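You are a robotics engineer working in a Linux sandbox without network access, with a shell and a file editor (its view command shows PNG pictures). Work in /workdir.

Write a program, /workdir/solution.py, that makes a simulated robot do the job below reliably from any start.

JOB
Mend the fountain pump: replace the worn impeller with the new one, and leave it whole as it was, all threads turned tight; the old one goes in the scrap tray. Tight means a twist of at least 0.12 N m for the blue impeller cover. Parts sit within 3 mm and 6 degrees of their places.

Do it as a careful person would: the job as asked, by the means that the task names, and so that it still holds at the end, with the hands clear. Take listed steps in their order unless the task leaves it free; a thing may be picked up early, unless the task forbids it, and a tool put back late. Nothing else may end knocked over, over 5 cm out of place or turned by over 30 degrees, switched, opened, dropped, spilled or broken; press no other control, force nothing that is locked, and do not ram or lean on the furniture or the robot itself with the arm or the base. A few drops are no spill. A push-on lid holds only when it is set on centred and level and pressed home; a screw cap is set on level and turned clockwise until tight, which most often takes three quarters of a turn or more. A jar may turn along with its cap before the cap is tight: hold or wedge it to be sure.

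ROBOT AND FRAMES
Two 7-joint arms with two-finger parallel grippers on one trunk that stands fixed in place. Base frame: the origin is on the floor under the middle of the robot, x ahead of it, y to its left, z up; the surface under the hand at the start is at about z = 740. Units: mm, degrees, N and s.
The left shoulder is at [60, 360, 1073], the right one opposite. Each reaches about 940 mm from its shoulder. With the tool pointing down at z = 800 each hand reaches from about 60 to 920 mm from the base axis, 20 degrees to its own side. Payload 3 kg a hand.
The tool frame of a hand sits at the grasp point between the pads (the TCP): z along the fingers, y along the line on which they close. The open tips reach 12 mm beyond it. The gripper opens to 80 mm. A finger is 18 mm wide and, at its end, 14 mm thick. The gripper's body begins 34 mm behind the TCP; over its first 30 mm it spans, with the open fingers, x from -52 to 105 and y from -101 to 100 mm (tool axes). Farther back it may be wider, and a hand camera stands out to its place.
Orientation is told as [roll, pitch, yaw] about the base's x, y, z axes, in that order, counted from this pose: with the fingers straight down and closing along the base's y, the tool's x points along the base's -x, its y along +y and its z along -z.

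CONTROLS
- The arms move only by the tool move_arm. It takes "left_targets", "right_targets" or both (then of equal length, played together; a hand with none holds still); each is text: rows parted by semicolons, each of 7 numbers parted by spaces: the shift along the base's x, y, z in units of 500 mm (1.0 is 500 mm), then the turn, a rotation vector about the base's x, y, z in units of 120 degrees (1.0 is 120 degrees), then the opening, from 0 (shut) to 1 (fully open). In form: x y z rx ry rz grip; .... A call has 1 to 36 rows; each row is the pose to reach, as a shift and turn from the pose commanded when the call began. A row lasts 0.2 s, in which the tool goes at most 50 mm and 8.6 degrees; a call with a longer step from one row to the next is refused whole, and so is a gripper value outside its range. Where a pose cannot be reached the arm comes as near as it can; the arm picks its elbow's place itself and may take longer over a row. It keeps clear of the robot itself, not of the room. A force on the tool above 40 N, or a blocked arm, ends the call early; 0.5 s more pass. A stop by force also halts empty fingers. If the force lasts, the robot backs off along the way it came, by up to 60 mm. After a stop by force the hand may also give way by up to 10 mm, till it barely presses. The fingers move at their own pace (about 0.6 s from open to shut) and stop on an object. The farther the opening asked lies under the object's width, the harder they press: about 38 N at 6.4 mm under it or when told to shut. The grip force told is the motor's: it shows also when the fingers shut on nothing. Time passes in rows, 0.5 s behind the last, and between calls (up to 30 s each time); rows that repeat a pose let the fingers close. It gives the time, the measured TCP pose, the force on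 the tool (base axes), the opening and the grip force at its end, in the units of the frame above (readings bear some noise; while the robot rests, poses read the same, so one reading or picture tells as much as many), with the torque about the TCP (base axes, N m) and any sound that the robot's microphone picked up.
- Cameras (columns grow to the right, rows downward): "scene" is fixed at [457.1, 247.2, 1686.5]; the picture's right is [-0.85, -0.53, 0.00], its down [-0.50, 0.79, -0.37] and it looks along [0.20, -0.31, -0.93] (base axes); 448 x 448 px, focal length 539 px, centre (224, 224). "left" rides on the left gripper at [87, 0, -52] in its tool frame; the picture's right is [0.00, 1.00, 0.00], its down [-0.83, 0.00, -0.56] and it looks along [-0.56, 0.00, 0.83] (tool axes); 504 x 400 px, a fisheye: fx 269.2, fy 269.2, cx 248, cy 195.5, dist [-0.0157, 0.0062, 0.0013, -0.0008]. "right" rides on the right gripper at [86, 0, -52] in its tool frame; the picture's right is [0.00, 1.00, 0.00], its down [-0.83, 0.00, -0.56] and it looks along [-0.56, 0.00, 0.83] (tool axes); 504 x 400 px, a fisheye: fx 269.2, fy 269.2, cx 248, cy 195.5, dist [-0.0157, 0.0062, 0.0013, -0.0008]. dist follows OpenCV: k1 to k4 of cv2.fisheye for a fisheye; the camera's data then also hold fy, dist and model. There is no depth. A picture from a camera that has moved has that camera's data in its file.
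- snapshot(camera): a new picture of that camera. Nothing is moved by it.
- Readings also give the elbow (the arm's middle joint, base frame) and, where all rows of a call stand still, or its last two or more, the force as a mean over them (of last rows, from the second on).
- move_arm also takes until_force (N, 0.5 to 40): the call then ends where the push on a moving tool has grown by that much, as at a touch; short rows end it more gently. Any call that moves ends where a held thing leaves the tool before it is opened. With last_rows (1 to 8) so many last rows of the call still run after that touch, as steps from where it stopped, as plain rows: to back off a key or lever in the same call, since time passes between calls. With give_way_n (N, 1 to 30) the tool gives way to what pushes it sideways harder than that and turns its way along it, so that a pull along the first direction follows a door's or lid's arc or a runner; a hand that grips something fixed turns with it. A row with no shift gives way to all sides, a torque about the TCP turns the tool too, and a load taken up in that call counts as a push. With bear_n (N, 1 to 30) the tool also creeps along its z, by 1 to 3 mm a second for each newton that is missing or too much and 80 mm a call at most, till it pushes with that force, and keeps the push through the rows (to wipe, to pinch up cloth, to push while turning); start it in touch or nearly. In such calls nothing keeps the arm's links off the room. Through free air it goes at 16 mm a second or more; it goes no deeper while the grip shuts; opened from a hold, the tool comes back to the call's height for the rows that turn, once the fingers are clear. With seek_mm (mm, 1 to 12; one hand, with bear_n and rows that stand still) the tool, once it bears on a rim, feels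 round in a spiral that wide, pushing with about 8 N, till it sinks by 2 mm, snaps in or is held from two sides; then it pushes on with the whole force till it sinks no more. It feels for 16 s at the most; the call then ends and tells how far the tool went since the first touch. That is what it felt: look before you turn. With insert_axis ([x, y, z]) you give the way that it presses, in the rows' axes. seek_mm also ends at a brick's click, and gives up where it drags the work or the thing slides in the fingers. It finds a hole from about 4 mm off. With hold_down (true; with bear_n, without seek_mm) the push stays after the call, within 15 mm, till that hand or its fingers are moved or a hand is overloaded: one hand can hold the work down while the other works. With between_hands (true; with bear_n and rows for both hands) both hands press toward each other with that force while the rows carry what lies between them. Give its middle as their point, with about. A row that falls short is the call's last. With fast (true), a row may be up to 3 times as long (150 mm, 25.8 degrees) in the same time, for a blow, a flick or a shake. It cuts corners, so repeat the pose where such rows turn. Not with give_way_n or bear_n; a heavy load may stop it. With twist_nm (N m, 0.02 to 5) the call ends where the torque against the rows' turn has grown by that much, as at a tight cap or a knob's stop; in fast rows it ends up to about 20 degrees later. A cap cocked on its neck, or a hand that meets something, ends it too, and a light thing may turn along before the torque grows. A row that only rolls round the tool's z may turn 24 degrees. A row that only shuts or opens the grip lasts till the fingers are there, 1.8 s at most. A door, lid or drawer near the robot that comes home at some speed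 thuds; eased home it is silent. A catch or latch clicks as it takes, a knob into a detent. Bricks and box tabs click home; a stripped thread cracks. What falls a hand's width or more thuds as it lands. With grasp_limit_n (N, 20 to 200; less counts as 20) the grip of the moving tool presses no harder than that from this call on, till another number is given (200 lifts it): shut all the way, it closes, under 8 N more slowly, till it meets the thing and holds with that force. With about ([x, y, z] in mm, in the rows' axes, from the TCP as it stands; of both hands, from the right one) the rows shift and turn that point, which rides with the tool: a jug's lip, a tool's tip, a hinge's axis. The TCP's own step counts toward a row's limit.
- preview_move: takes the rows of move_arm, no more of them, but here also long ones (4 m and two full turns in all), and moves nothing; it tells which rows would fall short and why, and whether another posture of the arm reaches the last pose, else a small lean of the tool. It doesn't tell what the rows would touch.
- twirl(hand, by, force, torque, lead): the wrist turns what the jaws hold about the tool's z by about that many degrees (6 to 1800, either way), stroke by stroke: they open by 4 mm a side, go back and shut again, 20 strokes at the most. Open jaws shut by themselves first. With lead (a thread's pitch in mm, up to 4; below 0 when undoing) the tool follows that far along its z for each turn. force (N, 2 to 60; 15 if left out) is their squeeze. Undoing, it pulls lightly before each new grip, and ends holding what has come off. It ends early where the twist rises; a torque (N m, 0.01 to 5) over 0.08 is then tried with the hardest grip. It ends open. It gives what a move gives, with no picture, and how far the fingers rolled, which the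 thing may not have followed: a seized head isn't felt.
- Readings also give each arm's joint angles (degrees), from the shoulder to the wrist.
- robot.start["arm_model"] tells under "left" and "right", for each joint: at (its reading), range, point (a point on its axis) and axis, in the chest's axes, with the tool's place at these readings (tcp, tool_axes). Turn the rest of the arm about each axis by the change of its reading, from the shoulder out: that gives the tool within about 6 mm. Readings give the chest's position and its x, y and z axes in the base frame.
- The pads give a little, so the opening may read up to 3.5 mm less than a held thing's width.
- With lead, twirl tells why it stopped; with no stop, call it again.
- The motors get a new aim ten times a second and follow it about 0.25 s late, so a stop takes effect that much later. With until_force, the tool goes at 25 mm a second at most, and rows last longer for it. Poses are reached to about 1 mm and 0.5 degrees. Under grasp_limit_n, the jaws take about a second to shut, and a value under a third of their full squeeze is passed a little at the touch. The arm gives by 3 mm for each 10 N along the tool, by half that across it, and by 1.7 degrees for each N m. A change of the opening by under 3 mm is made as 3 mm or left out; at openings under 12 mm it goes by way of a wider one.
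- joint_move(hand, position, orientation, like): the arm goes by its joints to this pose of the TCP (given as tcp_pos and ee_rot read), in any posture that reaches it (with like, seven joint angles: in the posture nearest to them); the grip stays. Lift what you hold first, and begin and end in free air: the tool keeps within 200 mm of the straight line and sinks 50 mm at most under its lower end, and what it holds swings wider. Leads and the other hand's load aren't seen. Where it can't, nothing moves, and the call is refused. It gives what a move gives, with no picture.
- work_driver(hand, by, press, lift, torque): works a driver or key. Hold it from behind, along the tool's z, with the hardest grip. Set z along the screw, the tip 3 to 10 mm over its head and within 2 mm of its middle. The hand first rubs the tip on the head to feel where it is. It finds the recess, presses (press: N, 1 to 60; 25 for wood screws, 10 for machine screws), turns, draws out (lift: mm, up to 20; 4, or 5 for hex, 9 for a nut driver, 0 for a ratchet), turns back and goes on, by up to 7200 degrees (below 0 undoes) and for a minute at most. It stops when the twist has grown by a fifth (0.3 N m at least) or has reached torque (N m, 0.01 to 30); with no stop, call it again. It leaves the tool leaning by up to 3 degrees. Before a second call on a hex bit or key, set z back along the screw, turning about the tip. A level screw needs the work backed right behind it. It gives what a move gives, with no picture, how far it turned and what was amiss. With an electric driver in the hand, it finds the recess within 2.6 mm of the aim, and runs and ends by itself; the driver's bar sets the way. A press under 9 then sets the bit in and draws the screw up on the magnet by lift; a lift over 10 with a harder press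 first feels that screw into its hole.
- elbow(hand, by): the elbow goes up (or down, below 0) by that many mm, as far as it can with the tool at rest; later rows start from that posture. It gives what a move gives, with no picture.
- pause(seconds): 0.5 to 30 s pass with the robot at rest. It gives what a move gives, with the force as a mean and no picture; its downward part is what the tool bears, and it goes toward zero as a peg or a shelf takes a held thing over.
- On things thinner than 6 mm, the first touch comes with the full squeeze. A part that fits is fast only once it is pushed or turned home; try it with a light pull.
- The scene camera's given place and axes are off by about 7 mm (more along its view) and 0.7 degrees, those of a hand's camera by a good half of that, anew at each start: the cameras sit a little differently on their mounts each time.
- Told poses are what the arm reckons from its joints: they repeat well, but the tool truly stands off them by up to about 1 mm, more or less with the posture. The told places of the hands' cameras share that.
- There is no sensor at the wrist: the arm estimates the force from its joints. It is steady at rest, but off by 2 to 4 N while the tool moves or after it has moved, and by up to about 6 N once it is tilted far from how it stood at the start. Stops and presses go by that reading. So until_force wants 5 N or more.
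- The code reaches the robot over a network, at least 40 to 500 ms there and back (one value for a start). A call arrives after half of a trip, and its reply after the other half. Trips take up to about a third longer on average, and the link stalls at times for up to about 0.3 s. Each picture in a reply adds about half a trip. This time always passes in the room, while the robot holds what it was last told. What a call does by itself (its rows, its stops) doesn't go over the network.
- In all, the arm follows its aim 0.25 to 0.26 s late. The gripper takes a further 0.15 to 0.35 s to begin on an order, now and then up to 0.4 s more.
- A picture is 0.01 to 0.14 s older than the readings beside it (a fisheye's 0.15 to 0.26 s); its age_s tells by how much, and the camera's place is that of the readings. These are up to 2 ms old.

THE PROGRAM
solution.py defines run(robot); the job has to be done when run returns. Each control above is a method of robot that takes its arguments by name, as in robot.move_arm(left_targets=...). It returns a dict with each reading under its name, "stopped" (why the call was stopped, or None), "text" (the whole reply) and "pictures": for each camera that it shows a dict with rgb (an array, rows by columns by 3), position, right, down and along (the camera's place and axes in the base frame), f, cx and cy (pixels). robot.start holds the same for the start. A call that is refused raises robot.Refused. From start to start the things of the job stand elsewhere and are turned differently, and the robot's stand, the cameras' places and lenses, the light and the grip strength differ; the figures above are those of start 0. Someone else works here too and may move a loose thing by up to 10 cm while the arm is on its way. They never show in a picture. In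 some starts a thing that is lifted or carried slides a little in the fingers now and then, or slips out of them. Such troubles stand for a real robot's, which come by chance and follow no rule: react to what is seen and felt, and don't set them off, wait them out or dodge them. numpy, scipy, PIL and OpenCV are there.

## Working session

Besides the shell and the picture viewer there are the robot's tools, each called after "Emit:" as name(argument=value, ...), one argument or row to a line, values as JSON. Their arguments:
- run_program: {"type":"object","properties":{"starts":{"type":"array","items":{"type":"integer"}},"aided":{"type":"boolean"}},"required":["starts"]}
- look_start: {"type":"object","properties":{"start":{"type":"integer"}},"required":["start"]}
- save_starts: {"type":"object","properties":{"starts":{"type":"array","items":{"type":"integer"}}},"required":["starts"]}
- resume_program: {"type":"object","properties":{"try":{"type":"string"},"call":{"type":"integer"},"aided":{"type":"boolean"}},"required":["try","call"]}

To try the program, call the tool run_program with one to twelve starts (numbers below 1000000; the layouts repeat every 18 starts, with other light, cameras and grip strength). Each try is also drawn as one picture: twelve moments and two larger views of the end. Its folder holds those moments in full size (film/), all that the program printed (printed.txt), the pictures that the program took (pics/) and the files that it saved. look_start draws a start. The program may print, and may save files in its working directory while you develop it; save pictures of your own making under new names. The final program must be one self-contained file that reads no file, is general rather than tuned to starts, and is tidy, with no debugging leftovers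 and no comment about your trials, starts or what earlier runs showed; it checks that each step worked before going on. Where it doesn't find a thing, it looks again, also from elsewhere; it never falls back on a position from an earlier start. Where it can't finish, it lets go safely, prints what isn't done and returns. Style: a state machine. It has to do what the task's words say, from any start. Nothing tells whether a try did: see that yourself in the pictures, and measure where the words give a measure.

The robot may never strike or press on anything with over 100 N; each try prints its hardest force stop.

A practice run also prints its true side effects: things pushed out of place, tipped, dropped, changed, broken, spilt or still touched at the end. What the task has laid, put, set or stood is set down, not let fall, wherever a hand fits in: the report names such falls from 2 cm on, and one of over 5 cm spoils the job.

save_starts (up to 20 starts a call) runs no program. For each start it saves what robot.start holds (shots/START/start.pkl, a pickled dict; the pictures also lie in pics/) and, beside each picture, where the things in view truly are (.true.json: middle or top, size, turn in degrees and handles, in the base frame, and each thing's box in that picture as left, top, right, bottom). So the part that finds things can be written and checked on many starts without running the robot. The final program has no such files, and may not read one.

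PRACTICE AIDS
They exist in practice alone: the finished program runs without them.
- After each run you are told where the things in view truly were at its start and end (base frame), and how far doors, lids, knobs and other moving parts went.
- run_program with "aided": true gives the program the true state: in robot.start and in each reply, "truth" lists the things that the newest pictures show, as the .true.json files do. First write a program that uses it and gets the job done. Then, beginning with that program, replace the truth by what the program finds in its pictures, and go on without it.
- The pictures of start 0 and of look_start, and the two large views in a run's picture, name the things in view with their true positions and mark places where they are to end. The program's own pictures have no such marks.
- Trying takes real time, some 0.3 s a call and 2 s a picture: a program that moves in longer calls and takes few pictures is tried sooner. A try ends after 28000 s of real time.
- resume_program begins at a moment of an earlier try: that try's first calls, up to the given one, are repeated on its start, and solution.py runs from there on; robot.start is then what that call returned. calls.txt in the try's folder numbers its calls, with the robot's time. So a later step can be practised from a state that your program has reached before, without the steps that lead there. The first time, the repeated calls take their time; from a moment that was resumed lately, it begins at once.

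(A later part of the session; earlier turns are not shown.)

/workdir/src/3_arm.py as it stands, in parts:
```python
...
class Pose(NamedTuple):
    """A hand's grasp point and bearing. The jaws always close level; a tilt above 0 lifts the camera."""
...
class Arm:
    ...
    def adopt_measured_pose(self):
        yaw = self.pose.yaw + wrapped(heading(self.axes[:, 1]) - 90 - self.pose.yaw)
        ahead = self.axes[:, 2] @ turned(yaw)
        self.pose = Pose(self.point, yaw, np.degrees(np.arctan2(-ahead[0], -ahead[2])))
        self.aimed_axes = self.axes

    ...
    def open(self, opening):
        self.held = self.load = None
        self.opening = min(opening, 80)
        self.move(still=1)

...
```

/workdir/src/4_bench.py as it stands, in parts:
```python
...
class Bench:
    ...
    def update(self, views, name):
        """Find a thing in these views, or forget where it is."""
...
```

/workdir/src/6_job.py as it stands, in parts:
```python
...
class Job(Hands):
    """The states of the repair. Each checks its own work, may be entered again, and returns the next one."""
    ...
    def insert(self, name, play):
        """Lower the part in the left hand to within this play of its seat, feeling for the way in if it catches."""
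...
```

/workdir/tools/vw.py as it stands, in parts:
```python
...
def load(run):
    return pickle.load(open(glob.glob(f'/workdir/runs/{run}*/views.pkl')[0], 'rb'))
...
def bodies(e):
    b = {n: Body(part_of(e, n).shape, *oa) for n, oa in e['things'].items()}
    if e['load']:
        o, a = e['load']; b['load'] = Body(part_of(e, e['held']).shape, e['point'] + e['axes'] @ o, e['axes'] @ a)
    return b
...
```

```bash
cd /workdir && cat src/2_vision.py src/4_bench.py
```

```text
# ---------------------------------------------------------------- vision

def disc(radius):
    return cv2.getStructuringElement(cv2.MORPH_ELLIPSE, (2 * radius + 1,) * 2)


def edged(patches, signal):
    """Above zero in these patches. Their blurred edge is put where the signal has risen half way."""
    patches = cv2.morphologyEx(patches.astype(np.uint8), cv2.MORPH_OPEN, disc(1))
    half = (cv2.dilate(signal, disc(4)) + cv2.erode(signal, disc(4))) / 2
    edge = np.where(cv2.dilate(patches, disc(2)), signal - half, -0.1)
    return np.where(cv2.erode(patches, disc(2)), 0.1, edge).astype(np.float32)


class View:
    """One picture of a hand camera. Colours are told apart by how they differ from the bench's wood."""

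    def __init__(self, picture, fingers, mount_error):
        self.picture = picture
        self.fingers = fingers
        self.eye = np.array(picture['position']) + fingers.axes @ mount_error
        self.axes = np.column_stack([picture[name] for name in ('right', 'down', 'along')])
        self.centre = np.array([picture['cx'], picture['cy']])
        self.focal = np.array([picture['f'], picture.get('fy', picture['f'])])
        self.size = picture['rgb'].shape[:2]
        pixels = np.dstack(np.meshgrid(np.arange(self.size[1]), np.arange(self.size[0])))
        rays = self.rays(pixels)
        in_tool = rays @ fingers.axes
        housing = in_tool[..., 2] < -0.36 * in_tool[..., 0]
        self.blind = housing | (rays @ self.axes[:, 2] < 0.53)
        spots = self.hit(pixels, BENCH)
        self.on_bench = ((rays[..., 2] < -0.05) & (spots[..., 0] > 270) & (spots[..., 0] < 1100)
                         & (abs(spots[..., 1]) < 520))
        self.colours = self.sort_colours()
        self.fields = {}

    def sort_colours(self):
        """For each colour a picture that is above zero where that colour is seen."""
        logs = np.log(cv2.GaussianBlur(self.picture['rgb'].astype(np.float32), (0, 0), 0.7) + 1)
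        red, blue = logs[..., 0] - logs[..., 1], logs[..., 2] - logs[..., 1]
        usable = self.on_bench & ~self.blind & ~self.painted([self.fingers], 15)
        warmth = red - blue
        counts, levels = np.histogram(warmth[usable], bins=80, range=(0.0, 0.8))
        counts = np.convolve(counts, [1, 2, 3, 2, 1], 'same')
        warmest_peak = np.flatnonzero(counts >= 0.4 * counts.max())[-1]
        wood = usable & (abs(warmth - levels[warmest_peak] + 0.02) < 0.07)
        if not wood.any():
            wood = ~self.blind
        red, blue = red - np.median(red[wood]), blue - np.median(blue[wood])
        greyness, redness = 3.1 * blue - 2.1 * red, 3.1 * red + 2.1 * blue
        brightness = np.exp(logs[..., 1] - np.median(logs[..., 1][wood]))
        coolness = brightness * (np.exp(blue) - np.exp(red))
        grey = edged(greyness > 0.4, coolness)
        return {'grey': grey, 'grey or dark': np.maximum(grey, edged(brightness < 0.5, -brightness)),
                'pale': edged((greyness > 0.4) & (greyness < 1.7) & (brightness > 0.7), coolness),
                'black': edged(brightness < 0.25, -brightness), 'blue': edged(greyness > 1.7, coolness),
                'ochre': edged((greyness < -0.45) & (redness < 0.6), -coolness), 'red': redness - 0.8}

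    def bent(self, angle):
        """The lens's factor on a ray's angle from its axis."""
        return np.polyval([*self.picture['dist'][::-1], 1], np.minimum(angle, 1.4) ** 2)

    def project(self, points):
        local = (points - self.eye) @ self.axes
        off_axis = np.hypot(local[..., 0], local[..., 1]) + 1e-9
        angle = np.arctan2(off_axis, local[..., 2])
        return self.centre + self.focal * local[..., :2] * (angle * self.bent(angle) / off_axis)[..., None]

    def rays(self, pixels):
        flat = (np.asarray(pixels) - self.centre) / self.focal
        radius = np.linalg.norm(flat, axis=-1, keepdims=True) + 1e-9
        angle = radius / self.bent(radius / self.bent(radius))
        return np.concatenate([flat / radius * np.sin(angle), np.cos(angle)], axis=-1) @ self.axes.T

    def hit(self, pixels, height):
        rays = self.rays(pixels)
        return self.eye + rays * (height - self.eye[2]) / np.minimum(rays[..., 2:], -1e-3)

    def rims(self, body, pieces=None):
        """The outline of each piece of a body, as points in the room."""
        for piece in pieces or body.shape.pieces:
            corners = body.to_world(piece)
            rays = corners - self.eye
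            distance = np.linalg.norm(rays.mean(axis=0))
            ahead = rays.mean(axis=0) / distance
            if (rays @ self.axes[:, 2]).max() > 0 and ahead @ self.axes[:, 2] > -0.3:
                across = np.linalg.svd(ahead[None])[2][1:].T
                flat = rays @ across / np.maximum(rays @ ahead, 5)[:, None]
                hull = cv2.convexHull(flat.astype(np.float32), returnPoints=False).ravel()
                yield along_ring(corners[hull], distance / 90)

    def painted(self, bodies, grow=0):
        """The pixels that these bodies cover, grown or shrunk by so many pixels."""
        mask = np.zeros(self.size, np.uint8)
        for body in bodies:
            for rim in self.rims(body):
                cv2.fillPoly(mask, [np.round(self.project(rim) * 16).astype(np.int32)], 1, shift=4)
        if grow:
            mask = (cv2.dilate if grow > 0 else cv2.erode)(mask, disc(abs(grow)))
        return mask > 0

    def field(self, colour):
        """Signed distance in pixels to the edge of a colour's patches, at twice the resolution."""
        if colour not in self.fields:
            mask = (cv2.resize(self.colours[colour], None, fx=2, fy=2) > 0).astype(np.uint8)
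            mask = cv2.morphologyEx(mask, cv2.MORPH_OPEN, disc(2))
            mask = cv2.morphologyEx(mask, cv2.MORPH_CLOSE, disc(2))
            for outline in cv2.findContours(mask, cv2.RETR_LIST, cv2.CHAIN_APPROX_SIMPLE)[0]:
                if cv2.contourArea(outline) < 400:
                    cv2.drawContours(mask, [outline], 0, 1, cv2.FILLED)
            inside, outside = (cv2.distanceTransform(m, cv2.DIST_L2, 5) for m in (mask, 1 - mask))
            signed = np.where(mask > 0, 0.5 - inside, np.minimum(outside, 999) - 0.5) / 2
            self.fields[colour] = cv2.GaussianBlur(signed.astype(np.float32), (0, 0), 1)
        return self.fields[colour]


class Sight:
    """A view searched for one colour, less the parts that other known things cover."""

    def __init__(self, view, colour, covered=()):
        self.view = view
        self.field = view.field(colour)
        self.hidden = view.blind | view.painted(covered, 5)

    def misfit(self, points):
        column, row = self.view.project(points).T
        return map_coordinates(self.field, [2 * row + 0.5, 2 * column + 0.5], order=1, mode='nearest')

    def outline(self, body):
        """The points of a body's outline that can be seen, and which share of it they are."""
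        points = np.vstack([np.empty((0, 3)), *self.view.rims(body, body.shape.clear_pieces)])
        column, row = np.round(self.view.project(points)).astype(int).T
        framed = (row > 1) & (row < self.view.size[0] - 2) & (column > 1) & (column < self.view.size[1] - 2)
        row, column = row * framed, column * framed
        outer = ~(self.view.painted([body], -2)[row, column] & framed)
        seen = outer & framed & ~self.hidden[row, column]
        return points[seen], seen.sum() / max(outer.sum(), 1)

    def patches(self, shape, anywhere=False):
        """Places where a patch of the colour has about the size of this shape."""
        mask = (self.field[::2, ::2] < 0) & ~self.hidden & (self.view.on_bench | anywhere)
        _, _, stats, middles = cv2.connectedComponentsWithStats(mask.astype(np.uint8))
        for area, middle in sorted(zip(stats[1:, cv2.CC_STAT_AREA], middles[1:]), key=lambda p: -p[0])[:6]:
            place = self.view.hit(middle, BENCH + 0.8 * shape.middle[2])
            pixels_per_mm = self.view.focal[0] / np.linalg.norm(place - self.view.eye)
            if 0.15 < area / (shape.radius * pixels_per_mm) ** 2 < 6:
                yield place


class Match(NamedTuple):
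    """A fitted body."""
    body: Body
    values: np.ndarray
    agreement: float    # the share of its outline in view that lies on an edge in the pictures
    in_view: float      # the share of its outline that is in view

    @property
    def quality(self):
        return self.agreement * min(1.0, self.in_view / 0.6)


def fit(sights, place, guess, slack, scales=(10, 5, 2, 1)):
    """Vary the values of place(values) -> Body, each by about its slack, till its outline fits."""
    guess = values = np.array(guess, float)
    nudges = np.eye(len(guess))
    prior = nudges / np.square(slack)

    def misfits(trial):
        moved = place(trial)
        return np.concatenate([sight.misfit(moved.to_world(outline)) for sight, outline in zip(sights, outlines)])

    for scale in scales:
        body = place(values)
        outlines = [body.to_local(sight.outline(body)[0]) for sight in sights]
        for _ in range(4):
            errors = misfits(values)
            slopes = np.array([misfits(values + nudge / 2) - misfits(values - nudge / 2) for nudge in nudges])
            weighted = slopes / (1 + (errors / scale) ** 2)
            values = values - np.linalg.solve(weighted @ slopes.T + prior + 0.05 * nudges,
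                                              weighted @ errors + prior @ (values - guess))
    body = place(values)
    outlines, shares = zip(*(sight.outline(body) for sight in sights))
    errors = np.concatenate([sight.misfit(outline) for sight, outline in zip(sights, outlines)])
    return Match(body, values, np.exp(-(errors / 2) ** 2).sum() / (len(errors) + 6), max(shares))


def best(matches):
    return max(matches, key=lambda match: match.quality, default=Match(None, None, 0.0, 0.0))


def resting(shape, tilt):
    """How a shape rests on the bench at this tilt: (x, y, heading) -> Body."""
    lift = -(np.vstack(shape.pieces) @ turned(0, tilt).T)[:, 2].min()
    return lambda values: Body(shape, np.array([values[0], values[1], BENCH + lift]), turned(values[2], tilt))


# ---------------------------------------------------------------- what is on the bench

GOOD = 0.45             # least quality of a match that is believed
THINGS = 'leaflet', 'pump', 'tray', 'cover', 'cage', 'worn impeller', 'new impeller'
RESTING_TILTS = {'cage': (0, 90), 'cover': (0, 90), 'worn impeller': (0, 81), 'new impeller': (0, 81)}
STEM = Shape(cylinder(6.3, 78, 92), faint=[cylinder(15, 60, 72), cylinder(6.3, 70, 80)])
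TOP_MARKS = {           # what shows of each part when it is outermost on the pump; None is the empty well
    'cage': (Shape(cylinder(29, 96, 100), faint=[cylinder(29, 58, 97)]), 'pale'),
    'cover': (Shape(cylinder(24, 58, 82)), 'blue'),
    'worn impeller': (STEM, 'ochre'),
    'new impeller': (STEM, 'pale'),
    None: (Shape(cylinder(16.7, 71.9, 72)), 'black'),
}


def tilt_of(body):
    return np.degrees(np.arccos(np.clip(body.axes[2, 2], -1, 1)))


def yaw_of(body):
    return heading(body.axes[:, 1]) - 90


class Bench:
    """Where things are, how they are found, and what room they leave."""

    def __init__(self, arms):
        self.arms = arms
        self.things = {}                                    # the bodies that stand or lie about, by name
        self.stack = ['worn impeller', 'cover', 'cage']     # the parts on the pump, innermost first

    @property
    def top(self):
        return self.stack[-1] if self.stack else None

    def part(self, name):
        return pump_part(self.top) if name == 'pump' else PARTS[name]

    def restack(self, stack):
        self.stack = stack
        self.things['pump'] = self.things['pump']._replace(shape=self.part('pump').shape)

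    def missing(self):
        known = [*self.things, *self.stack, *(arm.held for arm in self.arms)]
        return [name for name in THINGS if name not in known]

    def sights(self, views, name, colour=None):
        """The views, with all else covered that has this thing's colour."""
        colour = colour or self.part(name).colour
        greyish = ('pump', 'cover', 'cage', 'new impeller') if colour == 'grey' else ()
        alike = [body for other, body in self.things.items() if other != name and other in ('leaflet', *greyish)]
        hands = [arm.hand() for arm in self.arms if colour in ('grey', 'pale')]
        return [Sight(view, colour, [view.fingers, *alike, *(h for h in hands if apart(h.origin, view.eye) > 110)])
                for view in views]

    def track(self, views, name):
        """Fit a thing where it is believed to be."""
        body = self.things[name]
        place = resting(self.part(name).shape, tilt_of(body))
        return fit(self.sights(views, name), place, (*body.origin[:2], yaw_of(body)), (20, 20, 20))

    def detect(self, views, name):
        """The best fit of a thing anywhere in these views, in any way that it can rest."""
        shape, sights = self.part(name).shape, self.sights(views, name)
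        large = name == 'leaflet'
        scales = (60, 30, 15, 5, 2) if large else (10, 5, 2, 1)
        spots = [spot for sight in sights for spot in sight.patches(shape, anywhere=large)]
        matches = []
        for spot, tilt in product(spots, RESTING_TILTS.get(name, (0,))):
            for yaw in range(0, 360, 60) if tilt or name in ('pump', 'tray') else (0,):
                start = spot - turned(yaw, tilt) @ shape.middle * (not large)
                match = fit(sights, resting(shape, tilt), (*start[:2], yaw), (100, 100, 200), scales)
                matches.append(match._replace(agreement=match.agreement - 0.08 * (tilt > 0)))
        return best(matches)

    def update(self, views, name):
        """Find a thing in these views, or forget where it is."""
        match = self.track(views, name) if name in self.things else best([])
        if match.quality < GOOD + 0.15:
            found = self.detect(views, name)
            if found.quality > max(GOOD, match.quality + 0.1):
                match = found
        if match.agreement < GOOD - 0.1:
            self.things.pop(name, None)
            return False
        self.things[name] = match.body
        return True

    def find_top(self, views):
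        """Which part is outermost on the pump, and where it would have the pump's foot."""
        believed = self.things['pump'].origin
        for name, (shape, colour) in TOP_MARKS.items():
            sights = self.sights(views, 'pump', colour)
            match = fit(sights, lambda foot: Body(shape, foot, np.eye(3)), believed, (8, 8, 4))
            if match.quality > 0.58 and np.linalg.norm(match.values - believed) < 15:
                return name, match.values
        raise Setback('cannot make out the top of the pump')

    def room(self, arm, pose, opening=None, ignoring=(), load=None):
        """The least gap that a hand and its load leave at a pose; below zero they collide."""
        hand = Body(hand_shape(round(opening or arm.width)), pose.point, pose.axes)
        if hand.to_world(hand.shape.points)[:, 2].min() < BENCH + 2:
            return -1.0
        movers = [hand] + ([load] if load else [arm.load_at(pose)] if arm.load else [])
        others = [body for name, body in self.things.items() if name not in ignoring]
        others += [other.hand() for other in self.arms if other is not arm and other.side not in ignoring]
        return min((mover.gap(other) for mover in movers for other in others), default=40.0)

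    def route(self, arm, start, goal):
        """Poses that lead from start to goal with room to spare, or None."""
        margin = max(1.0, min(14.0, self.room(arm, start) - 2, self.room(arm, goal) - 2))

        def clear(a, b):
            steps = a.steps_to(b, 14, 7)
            return all(self.room(arm, pose) > margin for pose in steps[::4] + steps)

        if clear(start, goal):
            return [goal]
        height = max(start.point[2], goal.point[2])
        spots = sorted((np.array([x, y, height]) for x in range(360, 820, 45) for y in range(-400, 460, 45)),
                       key=lambda spot: apart(start.point, spot) + apart(spot, goal.point))
        for spot, share in product(spots[:110], (0.5, 0.0, 1.0)):
            via = Pose(spot, *(a + (b - a) * share for a, b in zip(start[1:], goal[1:])))
            if arm.within_reach(via) and self.room(arm, via) > margin and clear(start, via) and clear(via, goal):
                return [via, goal]
        return None
```

```bash
cd /workdir && cat src/5_hands.py
```

```text
# ---------------------------------------------------------------- handling

TRAVEL = BENCH + 160    # height at which an empty hand clears all but the leaflet
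LOOK = 65               # how far over a grasp the hand stops to look
CARRY = 14              # how high a thing is carried over the bench
PARKING_YAWS = -50, -20, -90, 0, 45, 90, -135, 135, 180, -180


def spots_near(wish, radius, spacing=25):
    """Places on the bench, the nearest first."""
    offsets = np.arange(-(radius // spacing), radius // spacing + 1) * spacing
    spots = [np.array([wish[0] + dx, wish[1] + dy, BENCH]) for dx, dy in product(offsets, offsets)]
    return sorted((spot for spot in spots if spot[0] > 385 and abs(spot[1]) < 450 and apart(spot, wish) <= radius),
                  key=lambda spot: apart(spot, wish))


def upright_tilt(load):
    """The tilt of a hand at which its load stands upright."""
    return wrapped(180 - np.degrees(np.arctan2(load.axes[0, 2], load.axes[2, 2])))


def placing(load, foot, yaw):
    """The pose of a hand that stands its load upright on this point."""
    pose = Pose(foot, yaw, upright_tilt(load))
    return pose._replace(point=foot - pose.axes @ load.origin)


def standing(body):
    return Body(body.shape, np.array([*body.origin[:2], BENCH]), turned(yaw_of(body)))


class Hands:
    """Looking for things, picking them up, carrying them and setting them down."""

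    def __init__(self, robot):
        self.arms = self.left, self.right = Arm(robot, 'left'), Arm(robot, 'right')
        self.bench = Bench(self.arms)
        self.things = self.bench.things
        self.pump_is_held = False

    # Moving empty hands

    def travel(self, arm, goal):
        """Take an empty hand up, over and down to a pose in free air."""
        self.make_way_for(arm)
        start = arm.pose.at_least(TRAVEL)
        route = self.bench.route(arm, start, goal.at_least(TRAVEL))
        if not route:
            raise Setback(f'there is no free way for the {arm.side} hand')
        arm.follow([start, *route, goal])

    def make_way_for(self, arm):
        if arm is self.right:
            self.release_pump()
            self.withdraw(self.left)
        elif not self.pump_is_held:
            self.withdraw(self.right)

    def withdraw(self, arm):
        if apart(arm.point, arm.rest.point) > 60 or arm.point[2] < TRAVEL:
            start = arm.pose.at_least(TRAVEL)
            arm.follow([start, *(self.bench.route(arm, start, arm.rest) or [arm.rest])])

    def release_pump(self):
        if self.pump_is_held:
            self.pump_is_held = False
            self.right.open(80)
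            self.right.go(self.right.pose.raised(LOOK))

    # Looking

    def calibrate(self, arm):
        """Find how the camera sits on its mount, from the fingers seen against bare wood."""
        for y in (280, 360, 200):
            arm.go(Pose(np.array([440.0, y * arm.sign, TRAVEL + 60]), 0.0, 35.0))
            view = arm.look()
            sight, fingers = Sight(view, 'grey or dark'), view.fingers
            match = best(fit([sight], lambda error: fingers._replace(origin=fingers.to_world(-error)), guess, 8)
                         for guess in product((-6, 6), (0,), (-6, 6)))
            if match.quality > GOOD:
                arm.mount_error = arm.mount_error + match.values
                return
        raise Setback(f'the {arm.side} camera does not show its fingers clearly')

    def outlooks(self, near):
        """Hands and poses to look from: first round a place, if one is given, then all over the bench."""
        if near is not None:
            for yaw in (-50, 50, -130, 130):
                pose = Pose(np.array([*near[:2], BENCH + 200]) - turned(yaw) @ (30, 0, 0), yaw, 5.0)
                yield from [(arm, pose) for arm in self.arms if arm.within_reach(pose)][:1]
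        for x, y, yaw, tilt in ((560, 130, 0, -15), (700, 260, -25, 0), (450, 200, 0, 20),
                                (620, -20, -60, 0), (520, 60, -150, 0), (560, 300, 60, 0)):
            for arm in self.arms:
                yield arm, Pose(np.array([x, y * arm.sign, BENCH + 290]), yaw * arm.sign, tilt)

    def search(self, near=None):
        """Look from one place after another till all things are found."""
        views = []
        for arm, pose in self.outlooks(near):
            if not self.bench.missing():
                return
            if self.bench.room(arm, pose, 80, ['left', 'right']) > 10:
                self.release_pump()
                arm.opening = 80
                self.travel(arm, pose)
                views.append(arm.look())
                for name in self.bench.missing() if len(views) > 1 else ():
                    self.bench.update(views[-2:], name)
        if self.bench.missing():
            raise Setback('cannot find the ' + ', '.join(self.bench.missing()))

    # Picking up

    def opening_for(self, name):
        return min(80, self.bench.part(name).width + 34)

    def grasp_at(self, name, yaw, tilt):
        """The pose that grips a thing; a slanting hand stays a little short, so its tips clear what is below."""
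        body, part = self.things[name], self.bench.part(name)
        pose = Pose(body.to_world(part.grip * UP), yaw, tilt)
        return pose._replace(point=pose.point - 4 * (pose.axes[:, 2] + body.axes[:, 2]))

    def grasp_options(self, name, arms, straight, destination):
        """The grasps in reach, also at the destination if there is one, each with a cost that favours upright ones."""
        body = self.things[name]
        if tilt_of(body) < 45:
            bearings = product(range(-210, 211, 15), (0,) if straight else range(-30, 31, 10))
        else:
            yaws = wrapped(yaw_of(body)) + np.array([-360, -180, 0, 180, 360])
            bearings = product(yaws, () if straight else range(-25, 66, 5))
        for (yaw, tilt), arm in product(bearings, arms):
            ends = [self.grasp_at(name, yaw, tilt)]
            load = body.seen_from(ends[0])
            if destination:
                ends.append(placing(load, destination.origin, yaw + wrapped(yaw_of(destination) - yaw_of(body))))
            if all(arm.within_reach(end) for end in ends) and -40 < upright_tilt(load) < 72:
                awkward = abs(ends[-1].yaw + 60 * (arm is self.left)) / 15
                yield abs(tilt) + abs(upright_tilt(load)) + awkward + 25 * arms.index(arm), arm, ends, load

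    def grasp_room(self, arm, name, ends, load):
        """The least gap round a hand that comes down on a thing, and later lets go of it."""
        opening = self.opening_for(name)
        idle = ['left'] if self.pump_is_held else ['left', 'right']
        room = min(self.bench.room(arm, end.raised(height), opening, [name, *idle])
                   for end in ends for height in (0, 25, LOOK))
        return min(room, 2 * Body(hand_shape(round(opening)), np.zeros(3), np.eye(3)).gap(load))

    def choose_grasp(self, name, arms, straight=False, destination=None):
        """The arm and pose that grip a thing best, or None."""
        ranked = []
        for cost, arm, ends, load in sorted(self.grasp_options(name, arms, straight, destination), key=itemgetter(0)):
            if len(ranked) > 5 and cost > ranked[5][0]:
                break
            room = self.grasp_room(arm, name, ends, load)
            if room > 2:
                ranked = sorted(ranked + [(cost + 3 * max(0, 16 - room), arm, ends)], key=itemgetter(0))
        for _, arm, ends in ranked:
            self.make_way_for(arm)
            if arm.can_follow(arm.pose.at_least(TRAVEL), ends[0].at_least(TRAVEL), *ends):
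                return arm, ends[0]
        return None

    def pick(self, name, arms, straight=False, destination=None):
        """Grip a loose thing, looking at it on the way down, and lift it. Returns the arm that holds it."""
        choice = self.choose_grasp(name, arms, straight, destination)
        if not choice and self.pump_is_held and not straight:
            self.release_pump()
            choice = self.choose_grasp(name, arms, straight, destination)
        if not choice:
            raise Setback(f'no hand can get at the {name}')
        (arm, grasp), part = choice, self.bench.part(name)
        arm.opening = self.opening_for(name)
        self.travel(arm, grasp.raised(LOOK))
        for height in (22, 0):
            self.confirm(arm, name)
            grasp = self.grasp_at(name, grasp.yaw, grasp.tilt)
            arm.follow([grasp.at_height(arm.pose.point[2])], step=5)
            if not arm.feel_to(grasp.raised(height), force=8, step=4):
                raise Setback(f'the fingers met something on the way to the {name}')
        body = self.things.pop(name)
        if not arm.shut(part.width):
            raise Setback(f'the fingers missed the {name}')
        centring = arm.axes[:, 1] * (arm.axes[:, 1] @ (arm.point - body.to_world(part.grip * UP)))
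        arm.take_load(name, body._replace(origin=body.origin + centring))
        arm.go(arm.pose.raised(CARRY), step=8)
        return arm

    def confirm(self, arm, name):
        """Look at a thing from close by, and make sure that it still rests as it was believed to."""
        before = self.things[name]
        if not self.bench.update([arm.look()], name):
            raise Setback(f'the {name} is no longer in its place')
        after = self.things[name]
        same_way = after.axes[:, 2] @ before.axes[:, 2] > 0.97 and (name != 'pump' or after.axes[:, 0] @ before.axes[:, 0] > 0.98)
        if apart(after.origin, before.origin) > 15 or not same_way:
            raise Setback(f'the {name} has moved')

    # Carrying and setting down

    def slide_in_hand(self, arm):
        """How far the load has shifted between the fingers since it was gripped."""
        load = arm.load_at()
        sights = self.bench.sights([arm.look()], arm.held)
        match = best(fit(sights, lambda shift: load._replace(origin=load.origin + arm.axes[:, ::2] @ shift), guess, 5)
                     for guess in ((0, 0), (0, 6)))
        return np.linalg.norm(match.values) if match.agreement > GOOD - 0.1 else np.inf

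    def carry(self, arm, goal):
        """Take the load low over the bench to its goal: round what is in the way, or else over it."""
        for lift in (CARRY, 50, 80, 115):
            ends = [pose.raised(BENCH + lift - arm.load_at(pose).lowest()) for pose in (arm.pose, goal)]
            if abs(goal.tilt - arm.pose.tilt) > 12:
                ends = [pose.at_least(BENCH + 80) for pose in ends]
            route = self.bench.route(arm, *ends)
            if route and self.bench.room(arm, ends[0]) > min(1, self.bench.room(arm, arm.pose) - 1):
                wary = {'until_force': 10} if arm.held == 'pump' else {}
                arm.follow([ends[0], *route], step=25, turn=7, **wary)
                return
        raise Setback(f'there is no free way for the {arm.held}')

    def set_down(self, arm, goal):
        """Lower the load till it bears, let go, lift the hand off it and see where it stands."""
        name = arm.held
        if arm.point[2] > goal.point[2] + 30:
            arm.go(goal.raised(25), step=20)
        arm.feel_to(goal.raised(-4))
        self.things[name] = standing(arm.load_at())
        arm.open(self.bench.part(name).width + 22)
        arm.go(arm.pose.raised(LOOK), step=20)
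        self.confirm(arm, name)

    def free_place(self, arm, wish):
        """A pose near the wished place where the load can be stood with room around it."""
        for least, spot, yaw in product((25, 8), spots_near(wish, 200), PARKING_YAWS):
            goal = placing(arm.load, spot, yaw)
            if (arm.within_reach(goal) and self.bench.room(arm, goal, min(80, arm.width + 34)) > least
                    and arm.can_follow(goal.raised(30), goal)):
                return goal
        raise Setback(f'there is no place to put the {arm.held}')

    def park(self, arm, wish):
        goal = self.free_place(arm, wish)
        self.carry(arm, goal)
        self.set_down(arm, goal)

    def make_ready(self, name, arm, wish):
        """See to it that a part stands where this arm can grip it straight from above."""
        for _ in range(3):
            if self.choose_grasp(name, [arm], straight=True):
                return
            self.park(self.pick(name, list(self.arms)), wish)
        raise Setback(f'the {name} is still out of reach')
```

```bash
cd /workdir && cat src/6_job.py src/debug.py
```

```text
# ---------------------------------------------------------------- the job

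WORK_PLACE = 480, 40    # where both hands get at the pump best
WORK_YAW = -90.0        # there the nozzle points at the right hand
PARKING = {'cage': (-60, 230, 0), 'cover': (-50, 125, 0), 'worn impeller': (60, 190, 0), 'new impeller': (50, 115, 0)}
CLEARANCE = {'cage': 104, 'cover': 104, 'worn impeller': 86, 'new impeller': 86}   # of a foot that passes the pump
STROKE = 46             # how far to either side the left wrist may roll beside the right hand
THREAD = 4.5            # how far the cover's thread runs
STROKE_LEAD = 3 * 2 * STROKE / 360
TIGHTENING_TWIST = 0.45  # the 0.12 N m asked for, and room for the noise of the arm's torque reading
MOST_SETBACKS = 8       # in one state


def holding_pose(pump):
    """The right hand reaches in low from the nozzle's end and grips the pump's sides."""
    return Pose(pump.to_world(np.array([58.0, 0.0, 41.0])), wrapped(yaw_of(pump)), 71.0)


class Job(Hands):
    """The states of the repair. Each checks its own work, may be entered again, and returns the next one."""

    def __init__(self, robot):
        super().__init__(robot)
        self.home = None        # where the pump stood

    # Steps that the states share

    def shift_pump(self, destination):
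        """Carry the pump by its top to a place, unless it stands there."""
        for _ in range(3):
            pump = self.things['pump']
            turn = wrapped(yaw_of(destination) - yaw_of(pump))
            if apart(pump.origin, destination.origin) < 12 and abs(turn) < 7:
                return
            arm = self.pick('pump', list(self.arms), destination=destination)
            self.home = self.home or self.things.get('pump') or standing(arm.load_at())
            goal = placing(arm.load, destination.origin, arm.pose.yaw + wrapped(yaw_of(destination) - yaw_of(arm.load_at())))
            self.carry(arm, goal)
            self.set_down(arm, goal)
        raise Setback('the pump did not arrive')

    def free_stand(self, wish, yaw, room):
        """The place nearest to the wished one where the pump can stand, and be held, with room around it."""
        for spot in spots_near(wish, 150):
            pump = Body(self.bench.part('pump').shape, spot, turned(yaw))
            if self.bench.room(self.right, holding_pose(pump), 80, ['pump', 'left'], pump) > room:
                return pump
        raise Setback('there is no room for the pump')

    def hold_pump(self):
        """Grip the pump's body with the right hand, unless it does so already."""
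        arm = self.right
        if self.pump_is_held:
            return
        arm.opening = 80
        self.travel(arm, holding_pose(self.things['pump']).raised(LOOK))
        self.confirm(arm, 'pump')
        hold = holding_pose(self.things['pump'])
        arm.follow([hold.raised(LOOK)], step=5)
        if not arm.feel_to(hold, force=9, step=4) or not arm.shut(58):
            raise Setback('the right hand missed the pump')
        self.pump_is_held = True

    def inspect(self):
        """Hold the pump and look at it from two sides. Tells how far the part on top is over its seat."""
        self.hold_pump()
        arm, pump = self.left, self.things['pump']
        poses = [Pose(pump.origin + (TRAVEL - BENCH) * UP, WORK_YAW + side) for side in (40, -40)]
        arm.opening = 80
        views = []
        for pose in poses:
            self.travel(arm, pose)
            views.append(arm.look())
        top, foot = self.bench.find_top(views)
        if top != self.bench.top:
            raise Setback(f'the pump has the {top or "well"} on top, not the {self.bench.top or "well"}')
        self.things['pump'] = pump._replace(origin=np.array([*foot[:2], BENCH]))
        return foot[2] - BENCH

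    def on_pump(self, name, yaw=WORK_YAW):
        """The grasp of a part that is home in the pump."""
        return Pose(self.things['pump'].origin + (PARTS[name].seat + PARTS[name].grip) * UP, yaw)

    def grip_on_pump(self, name, yaw=WORK_YAW, height=0.0):
        arm, grasp = self.left, self.on_pump(name, yaw).raised(height)
        arm.opening = min(80, PARTS[name].width + 22)
        arm.follow([grasp.at_height(arm.pose.point[2]), grasp.raised(30)])
        if not arm.feel_to(grasp, force=8, step=4) or not arm.shut(PARTS[name].width):
            raise Setback(f'the fingers missed the {name}')

    def regrip_cover(self, yaw, height):
        """Open the fingers, roll back, and grip the cover again."""
        arm = self.left
        arm.open(58)
        arm.go(self.on_pump('cover', yaw).raised(height))
        if not arm.shut(PARTS['cover'].width):
            raise Setback('the fingers missed the cover')

    def take_away(self, name):
        """The part in the left hand has come free: lift it off the pump and stand it on the bench."""
        arm = self.left
        arm.take_load(name, Body(PARTS[name].shape, arm.point - PARTS[name].grip * UP, turned(arm.pose.yaw)))
        self.bench.restack(self.bench.stack[:-1])
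        self.leave_pump()
        self.park(arm, self.things['pump'].origin + PARKING[name])

    def leave_pump(self):
        """Take the load of the left hand up, out past the end of the pump, and down again."""
        arm = self.left
        over = arm.pose.raised(max(0, BENCH + CLEARANCE[arm.held] - arm.load_at().lowest()))
        arm.follow([over], step=12)
        arm.go(over._replace(point=np.array([*self.things['pump'].origin[:2] + (0, 90), over.point[2]])), step=25)

    def bring_to_pump(self, name, yaw=WORK_YAW):
        """Fetch a part with the left hand and hold it over the pump's axis."""
        arm = self.left
        self.make_ready(name, arm, self.things['pump'].origin + PARKING[name])
        self.inspect()
        self.pick(name, [arm], straight=True)
        pump = self.things['pump']
        if apart(arm.point, pump.origin) > 150:
            self.carry(arm, self.free_place(arm, pump.origin + (20, 110, 0)))
        above = placing(arm.load, pump.origin + CLEARANCE[name] * UP, yaw)
        arm.go(arm.pose.at_height(above.point[2]), step=25)
        if self.slide_in_hand(arm) > 3.5:
            raise Setback(f'the {name} has slid in the fingers')
        arm.go(above, step=25, still=1)
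        arm.adopt_measured_pose()
        arm.go(above, still=1)

    def insert(self, name, play):
        """Lower the part in the left hand to within this play of its seat, feeling for the way in if it catches."""
        arm = self.left
        seated = placing(arm.load, self.things['pump'].origin + PARTS[name].seat * UP, arm.pose.yaw)
        if arm.feel_to(seated.raised(play + 2)):
            arm.feel_to(seated.raised(-3), step=1)
        else:
            arm.move(still=1, bear_n=8, seek_mm=6, insert_axis=[0, 0, -1])
        if arm.point[2] > seated.point[2] + play + 2:
            raise Setback(f'the {name} does not go in')

    def leave_in_pump(self, name):
        """Let go of a part that is in the pump."""
        arm = self.left
        if name not in self.bench.stack:
            self.bench.restack(self.bench.stack + [name])
        arm.open(PARTS[name].width + 22)
        arm.go(arm.pose.raised(LOOK), step=20)

    def lies_in_tray(self, name):
        body = self.things[name]
        middle = self.things['tray'].to_local(body.to_world(body.shape.middle))
        return abs(middle[0]) < 60 and abs(middle[1]) < 45

    # The states

    def survey(self):
        for arm in self.arms:
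            self.calibrate(arm)
        self.search()
        return self.bring_pump

    def bring_pump(self):
        self.shift_pump(self.free_stand(WORK_PLACE, WORK_YAW, 20))
        return self.take_off_cage

    def take_off_cage(self):
        arm = self.left
        if 'cage' in self.bench.stack:
            self.inspect()
            self.grip_on_pump('cage')
            for _ in range(16):
                arm.move(arm.pose.raised(2), step=1)
                if arm.point[2] > self.on_pump('cage').point[2] + 6 and arm.force[2] > -6:
                    break
            else:
                raise Setback('the cage does not come off')
            self.take_away('cage')
        if self.pump_is_held:
            self.right.open(66)     # the pull has tipped the pump a little: let it settle on its feet
            self.right.shut(58)
        return self.take_off_cover

    def take_off_cover(self):
        arm = self.left
        if 'cover' in self.bench.stack:
            height = max(0.0, self.inspect())
            self.grip_on_pump('cover', WORK_YAW - STROKE, height)
            for _ in range(14):
                height = min(THREAD, height + STROKE_LEAD)
                arm.move(self.on_pump('cover', WORK_YAW + STROKE).raised(height), turn=16)
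                if height > THREAD - 0.3 and arm.feel_to(arm.pose.raised(14), force=7):
                    break
                self.regrip_cover(WORK_YAW - STROKE, height)
            else:
                raise Setback('the cover does not come off')
            self.take_away('cover')
        return self.take_out_worn

    def take_out_worn(self):
        if 'worn impeller' in self.bench.stack:
            self.inspect()
            self.grip_on_pump('worn impeller')
            self.take_away('worn impeller')
        return self.put_in_new

    def put_in_new(self):
        if 'new impeller' not in self.bench.stack:
            self.bring_to_pump('new impeller')
            self.insert('new impeller', 2)
            self.leave_in_pump('new impeller')
        if self.inspect() > 3:
            raise Setback('the new impeller stands too high')
        return self.put_on_cover

    def put_on_cover(self):
        if 'cover' not in self.bench.stack:
            self.bring_to_pump('cover')
            self.insert('cover', THREAD + 2)
            self.leave_in_pump('cover')
        return self.tighten_cover

    def tighten_cover(self):
        arm = self.left
        height = np.clip(self.inspect(), 0, THREAD)
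        self.grip_on_pump('cover', WORK_YAW + STROKE, height)
        stalls = 0
        for _ in range(16):
            height = max(0.0, height - STROKE_LEAD)
            stopped = arm.move(self.on_pump('cover', WORK_YAW - STROKE).raised(height), turn=5, twist_nm=TIGHTENING_TWIST)
            stalls = stalls + 1 if stopped and arm.pose.yaw > WORK_YAW + STROKE - 30 else 0
            if stalls == 2:
                break
            self.regrip_cover(WORK_YAW + STROKE, height)
        else:
            raise Setback('the cover does not get tight')
        self.leave_in_pump('cover')
        if self.inspect() > 2:
            raise Setback('the cover is stuck above its seat')
        return self.put_on_cage

    def put_on_cage(self):
        arm = self.left
        if 'cage' not in self.bench.stack:
            self.bring_to_pump('cage')
            arm.heard('snap')
            self.insert('cage', 4)
            for force in (15, 23, 31, None):
                if arm.heard('snap'):
                    break
                if force is None:
                    raise Setback('the cage does not snap on')
                arm.move(still=7, bear_n=force)
            self.leave_in_pump('cage')
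        if self.inspect() > 2.5:
            raise Setback('the cage stands too high')
        return self.scrap_worn

    def scrap_worn(self):
        name, arm = 'worn impeller', self.right
        self.release_pump()
        if not self.lies_in_tray(name):
            self.make_ready(name, arm, self.things['pump'].origin + (130, 0, 0))
            self.pick(name, [arm], straight=True)
            tray = self.things['tray']
            self.carry(arm, self.free_place(arm, tray.origin + (-110, 0, 0)))
            goal = placing(arm.load, tray.origin + 4 * UP, 0.0)
            arm.follow([arm.pose.at_height(goal.point[2] + 44), goal.raised(44)], step=25)
            self.set_down(arm, goal)
            if not self.lies_in_tray(name):
                raise Setback('the worn impeller is not in the tray')
        return self.return_pump

    def return_pump(self):
        self.shift_pump(self.home or self.things['pump'])
        return None

    def recover(self):
        """After a setback: put down what is still held, lift the hands and find what has gone astray."""
        near = self.free_hands()
        self.search(near)

    def free_hands(self):
        """Leave both hands empty and clear of the work. Tells where a hand was at work."""
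        near = None
        for arm in self.arms:
            if (arm is self.right and self.pump_is_held) or arm.point[2] > TRAVEL + 30:
                continue
            near = arm.point
            if arm.held == 'pump':
                self.set_down(arm, placing(arm.load, standing(arm.load_at()).origin, arm.pose.yaw))
            elif arm.held:
                if apart(arm.point, self.things['pump'].origin) < 80:
                    self.leave_pump()
                self.park(arm, arm.point)
            else:
                if arm.width > 4:
                    arm.open(arm.width + 22)
                arm.follow([arm.pose.at_least(TRAVEL)], step=20)
        return near


def run(robot):
    job = Job(robot)
    state, setbacks, upset = job.survey, 0, False
    while state and setbacks < MOST_SETBACKS:
        try:
            if upset:
                job.recover()
                upset = False
            state, setbacks = state(), 0
        except (Setback, robot.Refused) as trouble:
            print(f'{state.__name__}: {trouble}')
            setbacks, upset = setbacks + 1, True
    if state:
        print('Not done from:', state.__name__)
        job.free_hands()
    job.release_pump()
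    for arm in job.arms:
        job.withdraw(arm)


# ================= development harness (not part of the final program)
import pickle as _pk, traceback as _tb, sys as _sys
np.set_printoptions(precision=1, suppress=True, linewidth=200)
_N = {'pump': 'fountain pump', 'cage': 'grey strainer cage', 'cover': 'blue impeller cover', 'tray': 'scrap tray'}
_LOG = []
class _Spy:
    def __init__(s, robot):
        s.r = robot; s.start = robot.start; s.Refused = robot.Refused; s.truth = {}; s.t = 0; s.n = 0; s.fresh = {}
        s.note(robot.start)
    def note(s, r):
        tr = r.get('truth') or []
        if isinstance(tr, dict): tr = tr.get('things', [])
        s.fresh = {t['name']: t for t in tr if 'centre' in t}; s.truth.update(s.fresh); s.t = r.get('t', s.t)
    def __getattr__(s, k):
        def call(**kw):
            r = getattr(s.r, k)(**kw); s.note(r); s.n += k != 'preview_move'
            h = 'right' if 'right_targets' in kw else 'left'
            if k == 'move_arm':
                rows = kw[h + '_targets'].split(';'); o = {a: b for a, b in kw.items() if 'targets' not in a}
                heard = [l for l in r['text'].split('\n') if l.startswith('heard') or 'first touch' in l]
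                print(f"   .{s.n} t{s.t:.0f} {h[0]} {len(rows)}r {r[h+'_tcp_pos']} {r[h+'_ee_rot']} w{r[h+'_grip_width']} F{r.get(h+'_mean force', r[h+'_contact_force'])} T{r[h+'_torque'][2]} {' '.join(f'{a}={b}' for a, b in o.items())} {(r['stopped'] or '').split('): ')[-1][:46]} {heard or ''}")
            if k == 'preview_move' and 'short' in r['text']: print('   .preview', r['text'][:160])
            return r
        return call
def _err(name, body):
    t = _SPY.truth.get(_N.get(name, name))
    if t is None or body is None: return 'no truth'
    mid = {'pump': np.array([22.5, 0, 44.]), 'leaflet': np.array([96.5, 0, 133.])}.get(name, body.shape.middle)
    e = body.to_world(mid) - t['centre']
    dy = wrapped(yaw_of(body) - t['yaw']) if name == 'pump' else 0
    return f"err {e} yaw {dy:.0f} tilt {tilt_of(body):.0f}/{t['tilt']} true {t['centre']}" + ('' if t['name'] in _SPY.fresh else ' STALE')
_look = Arm.look
def _look2(s):
    v = _look(s); v.id = len(_LOG)
    _LOG.append(dict(side=s.side, picture={k: x for k, x in v.picture.items() if k != 'rgb'}, png=cv2.imencode('.png', v.picture['rgb'])[1], point=s.point, axes=s.axes, width=s.width, mount=s.mount_error, truth=dict(_SPY.truth), fresh=list(_SPY.fresh),
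                     held=s.held, load=s.load and (s.load.origin, s.load.axes), stack=list(_JOB.bench.stack), things={n: (b.origin, b.axes) for n, b in _JOB.things.items()},
                     hands=[(a.side, a.point, a.axes, a.width) for a in _JOB.bench.arms], caller=_sys._getframe(1).f_code.co_name, n=_SPY.n))
    return v
Arm.look = _look2
_fit = fit; _last = []
def fit(*a, **k):
    m = _fit(*a, **k); _last.append(m); return m
_update = Bench.update
def _update2(s, views, name):
    _last.clear(); ok = _update(s, views, name)
    print(f"  see {name} v{[v.id for v in views]} q{_last[0].quality if _last else 0:.2f}/{best(_last).quality:.2f} n{len(_last)} {'' if ok else 'NOT FOUND'}", _err(name, s.things.get(name) or best(_last).body))
    t = _SPY.truth.get(_N.get(name, name))
    if _CHEAT and t and name != 'leaflet':
        s.things[name] = _true(name, t, s.part(name).shape); ok = True
    return ok
def _true(name, t, shape):
    mid = np.array([22.5, 0, 49.]) if name == 'pump' else shape.middle
    ax = turned(t['yaw'] + (90 if name == 'tray' and 0 else 0)); o = t['centre'] - ax @ mid; o[2] = BENCH
    return Body(shape, o, ax)
_CHEAT = False
Bench.update = _update2
_slide = Hands.slide_in_hand
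def _slide2(s, arm):
    _last.clear(); r = _slide(s, arm); m = best(_last)
    print(f"  load {arm.held} v{len(_LOG)-1} a{m.agreement:.2f} s{m.in_view:.2f} d{m.values} model", _err(arm.held, arm.load_at()))
    return r
Hands.slide_in_hand = _slide2
_top = Bench.find_top
def _top2(s, views):
    _last.clear()
    try: r = _top(s, views)
    finally: print('  top', [v.id for v in views], [round(float(m.quality), 2) for m in _last], _last[-1].values, 'true', (_SPY.fresh.get(_N.get(s.top, s.top)) or {}).get('centre'))
    return r
Bench.find_top = _top2
def _announce(name):
    f = getattr(Job, name)
    def g(s): print('==', name); return f(s)
    g.__name__ = name; setattr(Job, name, g)
for _n in 'survey bring_pump take_off_cage take_off_cover take_out_worn put_in_new put_on_cover tighten_cover put_on_cage scrap_worn return_pump recover'.split(): _announce(_n)
_init = Hands.__init__
def _init2(s, robot):
    global _JOB
    _init(s, robot); _JOB = s
Hands.__init__ = _init2
_run = run
_print = print; _TXT = []; _SUM = []
def print(*a):
    line = ' '.join(str(x) for x in a).replace('.0,', ',').replace('.0]', ']').replace(', ', ' '); _TXT.append(line)
    if not line.startswith((' ', '==')): _SUM.append(f'@{_SPY.n} {line}')
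def run(robot):
    global _SPY
    _SPY = _Spy(robot)
    try: _run(_SPY)
    except Setback as e: print('SETBACK', e)
    except Exception: print('CRASH', _tb.format_exc()[-500:])
    _pk.dump(_LOG, open('views.pkl', 'wb'))
    print('  mounts', _JOB.left.mount_error, _JOB.right.mount_error)
    open('log.txt', 'w').write('\n'.join(_TXT) + '\n')
    _print('\n'.join(_SUM)[-900:])
```

```bash
cd /workdir && ls runs | tail -14 && cat tools/vw.py && for s in 2 4 10 11 12 13; do echo "--- $s"; grep -v '^ ' runs/024_start$s/log.txt | grep -v '^==' | uniq -c | head -14; done
```

```text
023_start2
023_start8
024_start1
024_start10
024_start11
024_start12
024_start13
024_start14
024_start15
024_start16
024_start2
024_start3
024_start4
024_start9
"""load views.pkl of a run"""
import sys, pickle, glob, cv2, numpy as np
sys.path.insert(0, '/workdir')
src = ''.join(open(f).read() for f in sorted(glob.glob('/workdir/src/[1-9]_*.py')))
exec(compile(src, 'src', 'exec'))
np.set_printoptions(precision=1, suppress=True, linewidth=200)
NAMES = {'pump': 'fountain pump', 'cage': 'grey strainer cage', 'cover': 'blue impeller cover', 'tray': 'scrap tray'}
def load(run):
    return pickle.load(open(glob.glob(f'/workdir/runs/{run}*/views.pkl')[0], 'rb'))
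def mkview(e, mount=None):
    p = dict(e['picture']); p['rgb'] = cv2.imdecode(e['png'], 1)
    return View(p, Body(finger_shape(round(e['width'])), e['point'], e['axes']), e['mount'] if mount is None else mount)
def part_of(e, name):
    return pump_part(e['stack'][-1] if e['stack'] else None) if name == 'pump' else PARTS[name]
def bodies(e):
    b = {n: Body(part_of(e, n).shape, *oa) for n, oa in e['things'].items()}
    if e['load']:
        o, a = e['load']; b['load'] = Body(part_of(e, e['held']).shape, e['point'] + e['axes'] @ o, e['axes'] @ a)
    return b
def draw(view, bs, colour=None, scale=2):
    im = cv2.resize(view.picture['rgb'], None, fx=scale, fy=scale, interpolation=cv2.INTER_CUBIC)
    if colour:
        m = cv2.resize((view.field(colour) < 0).astype(np.uint8), im.shape[1::-1], interpolation=cv2.INTER_NEAREST)
        cv2.drawContours(im, cv2.findContours(m, cv2.RETR_LIST, cv2.CHAIN_APPROX_NONE)[0], -1, (255, 0, 255), 1)
    for b in bs:
        for rim in view.rims(b):
            cv2.polylines(im, [np.round((view.project(rim) + .5) * scale * 16 - 8).astype(np.int32)], True, (0, 255, 0), 1, cv2.LINE_AA, 4)
    return im
def sheet(ims, cols, out, labels=None):
    ims = [i.copy() for i in ims]
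    for k, i in enumerate(ims):
        if labels: cv2.putText(i, str(labels[k]), (5, 22), 0, 0.7, (255, 255, 0), 2)
    while len(ims) % cols: ims.append(np.zeros_like(ims[0]))
    cv2.imwrite(out, np.vstack([np.hstack(ims[r:r + cols]) for r in range(0, len(ims), cols)])[..., ::-1])
if __name__ == '__main__':
    log = load(sys.argv[1]); colour = sys.argv[2] if sys.argv[2] != '-' else None; scale = float(sys.argv[3])
    ids = [int(a) for a in sys.argv[4:]] or range(len(log))
    ims = []
    for i in ids:
        e = log[i]; v = mkview(e); nxt = log[min(i + 1, len(log) - 1)]
        ims.append(draw(v, [v.fingers, *bodies(e).values()], colour, scale))
    sheet(ims, max(1, min(len(ims), int(2050 / 504 / scale))), '/workdir/view/v.png', [f"{i} {log[i]['caller']}" for i in ids])
def true_body(e, name):
    t = e['truth'].get(NAMES.get(name, name))
    if t is None or NAMES.get(name, name) not in e['fresh'] or t['tilt'] > 3: return None
    shape = part_of(e, name).shape; ax = turned(t['yaw'])
    if name == 'pump': return Body(shape, np.r_[np.array(t['centre'][:2]) - 22.3 * ax[:2, 0], t['foot_top_z'][0]], ax)
    return Body(shape, np.r_[t['centre'][:2], t['foot_top_z'][0]], ax)
RUNS = ['021_start1','022_start0','022_start2','022_start3','022_start4','022_start5','022_start6','022_start7']
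--- 2
      1 take_off_cage: the cage slipped out of the fingers
      7 take_off_cage: cannot find the cage
      1 Not done from: take_off_cage
--- 4
      1 take_off_cage: the cage slipped out of the fingers
      1 take_out_worn: the worn impeller slipped out of the fingers
      1 put_in_new: the new impeller slipped out of the fingers
      7 put_in_new: no hand can get at the new impeller
      1 Not done from: put_in_new
--- 10
      1 take_off_cage: the cage slipped out of the fingers
      1 take_off_cover: the cover slipped out of the fingers
      1 take_out_worn: the worn impeller slipped out of the fingers
      5 take_out_worn: cannot find the worn impeller
      8 put_in_new: no hand can get at the new impeller
      1 Not done from: put_in_new
--- 11
      1 bring_pump: the pump has moved
      1 put_in_new: the new impeller has slid in the fingers
      1 scrap_worn: the worn impeller slipped out of the fingers
      7 scrap_worn: no hand can get at the worn impeller
      1 Not done from: scrap_worn
--- 12
      8 put_in_new: no hand can get at the new impeller
      1 Not done from: put_in_new
--- 13
      1 put_in_new: the new impeller has slid in the fingers
      2 put_on_cage: the cage slipped out of the fingers
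      1 put_on_cage: the cage has slid in the fingers
      5 put_on_cage: the cage does not go in
      1 Not done from: put_on_cage
```

```bash
cd /workdir && cat > tools/off.py <<'E'
"""offline job from a logged view"""
import sys; sys.path.insert(0, '/workdir/tools')
from vw import *
class Fake:
    class Refused(Exception): pass
    def __init__(s):
        s.start = pickle.load(open('/workdir/shots/0/start.pkl', 'rb'))
def job_at(e, nxt=None):
    j = Job(Fake())
    j.bench.stack = list(e['stack'])
    j.things.update({n: b for n, b in bodies(e).items() if n != 'load'})
    for arm, (side, p, ax, w) in zip(j.arms, e['hands']):
        arm.point, arm.axes, arm.width = p, ax, w; arm.pose = Pose(p, 0.0); arm.adopt_measured_pose()
    j.pump_is_held = j.right.width < 65 and j.right.pose.tilt > 60
    return j
E
for s in 4 10 11 12; do echo "--- $s"; grep -n '^  see' runs/024_start$s/log.txt | tail -4 | cut -c1-170; done; grep -c . runs/024_start10/log.txt
```

```text
--- 4
133:  see worn impeller v[18 19] q0.19/0.78 n14  err [ 0.5 -0.4 -0.3] yaw 0 tilt 81/81 true [471 111 755]
138:  see new impeller v[20] q0.55/0.55 n1  err [-1.1  1.2  0. ] yaw 0 tilt 0/0 true [870 254 773]
141:  see new impeller v[21] q0.47/0.54 n8  err [-0.4  0.5  0. ] yaw 0 tilt 0/0 true [870 254 773]
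151:  see new impeller v[22 23] q0.18/0.78 n21  err [ 2.1  0.9 -0.3] yaw 0 tilt 81/81 true [591 156 755]
--- 10
475:  see worn impeller v[90 91] q0.37/0.39 n14 NOT FOUND err [-15.7   7.7 -26. ] yaw 0 tilt 0/0 true [478 36 799] STALE
479:  see worn impeller v[91 92] q0.30/0.32 n14 NOT FOUND err [-14.1  -4.2 -26. ] yaw 0 tilt 0/0 true [478 36 799] STALE
484:  see worn impeller v[92 93] q0.32/0.32 n14 NOT FOUND err [-15.4  -6.2 -26. ] yaw 0 tilt 0/0 true [478 36 799] STALE
488:  see worn impeller v[93 94] q0.45/0.45 n7  err [-18.3  20.6 -26. ] yaw 0 tilt 0/0 true [478 36 799] STALE
--- 11
255:  see cage v[43] q0.89/0.89 n1  err [-0.1  0.1  0. ] yaw 0 tilt 0/0 true [418 271 761]
283:  see worn impeller v[47] q0.78/0.78 n1  err [-0.1 -1.5  0. ] yaw 0 tilt 0/0 true [538 228 773]
286:  see worn impeller v[48] q0.72/0.72 n1  err [-0.4 -1.   0. ] yaw 0 tilt 0/0 true [538 228 773]
298:  see worn impeller v[49 50] q0.22/0.64 n14  err [-0.3 -0.9 -0.3] yaw 0 tilt 81/81 true [606 32 755]
--- 12
34:  see pump v[7] q0.75/0.75 n1  err [-1.1 -0.3  0. ] yaw -1 tilt 0/0 true [480 18 784]
61:  see cage v[10] q0.87/0.87 n1  err [-2.   0.4  0. ] yaw 0 tilt 0/0 true [419 270 761]
104:  see cover v[13] q0.77/0.77 n1  err [-0.7 -0.   0. ] yaw 0 tilt 0/0 true [403 140 752]
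123:  see worn impeller v[16] q0.80/0.80 n1  err [-2.3  0.5  0. ] yaw 0 tilt 0/0 true [540 228 773]
515
```

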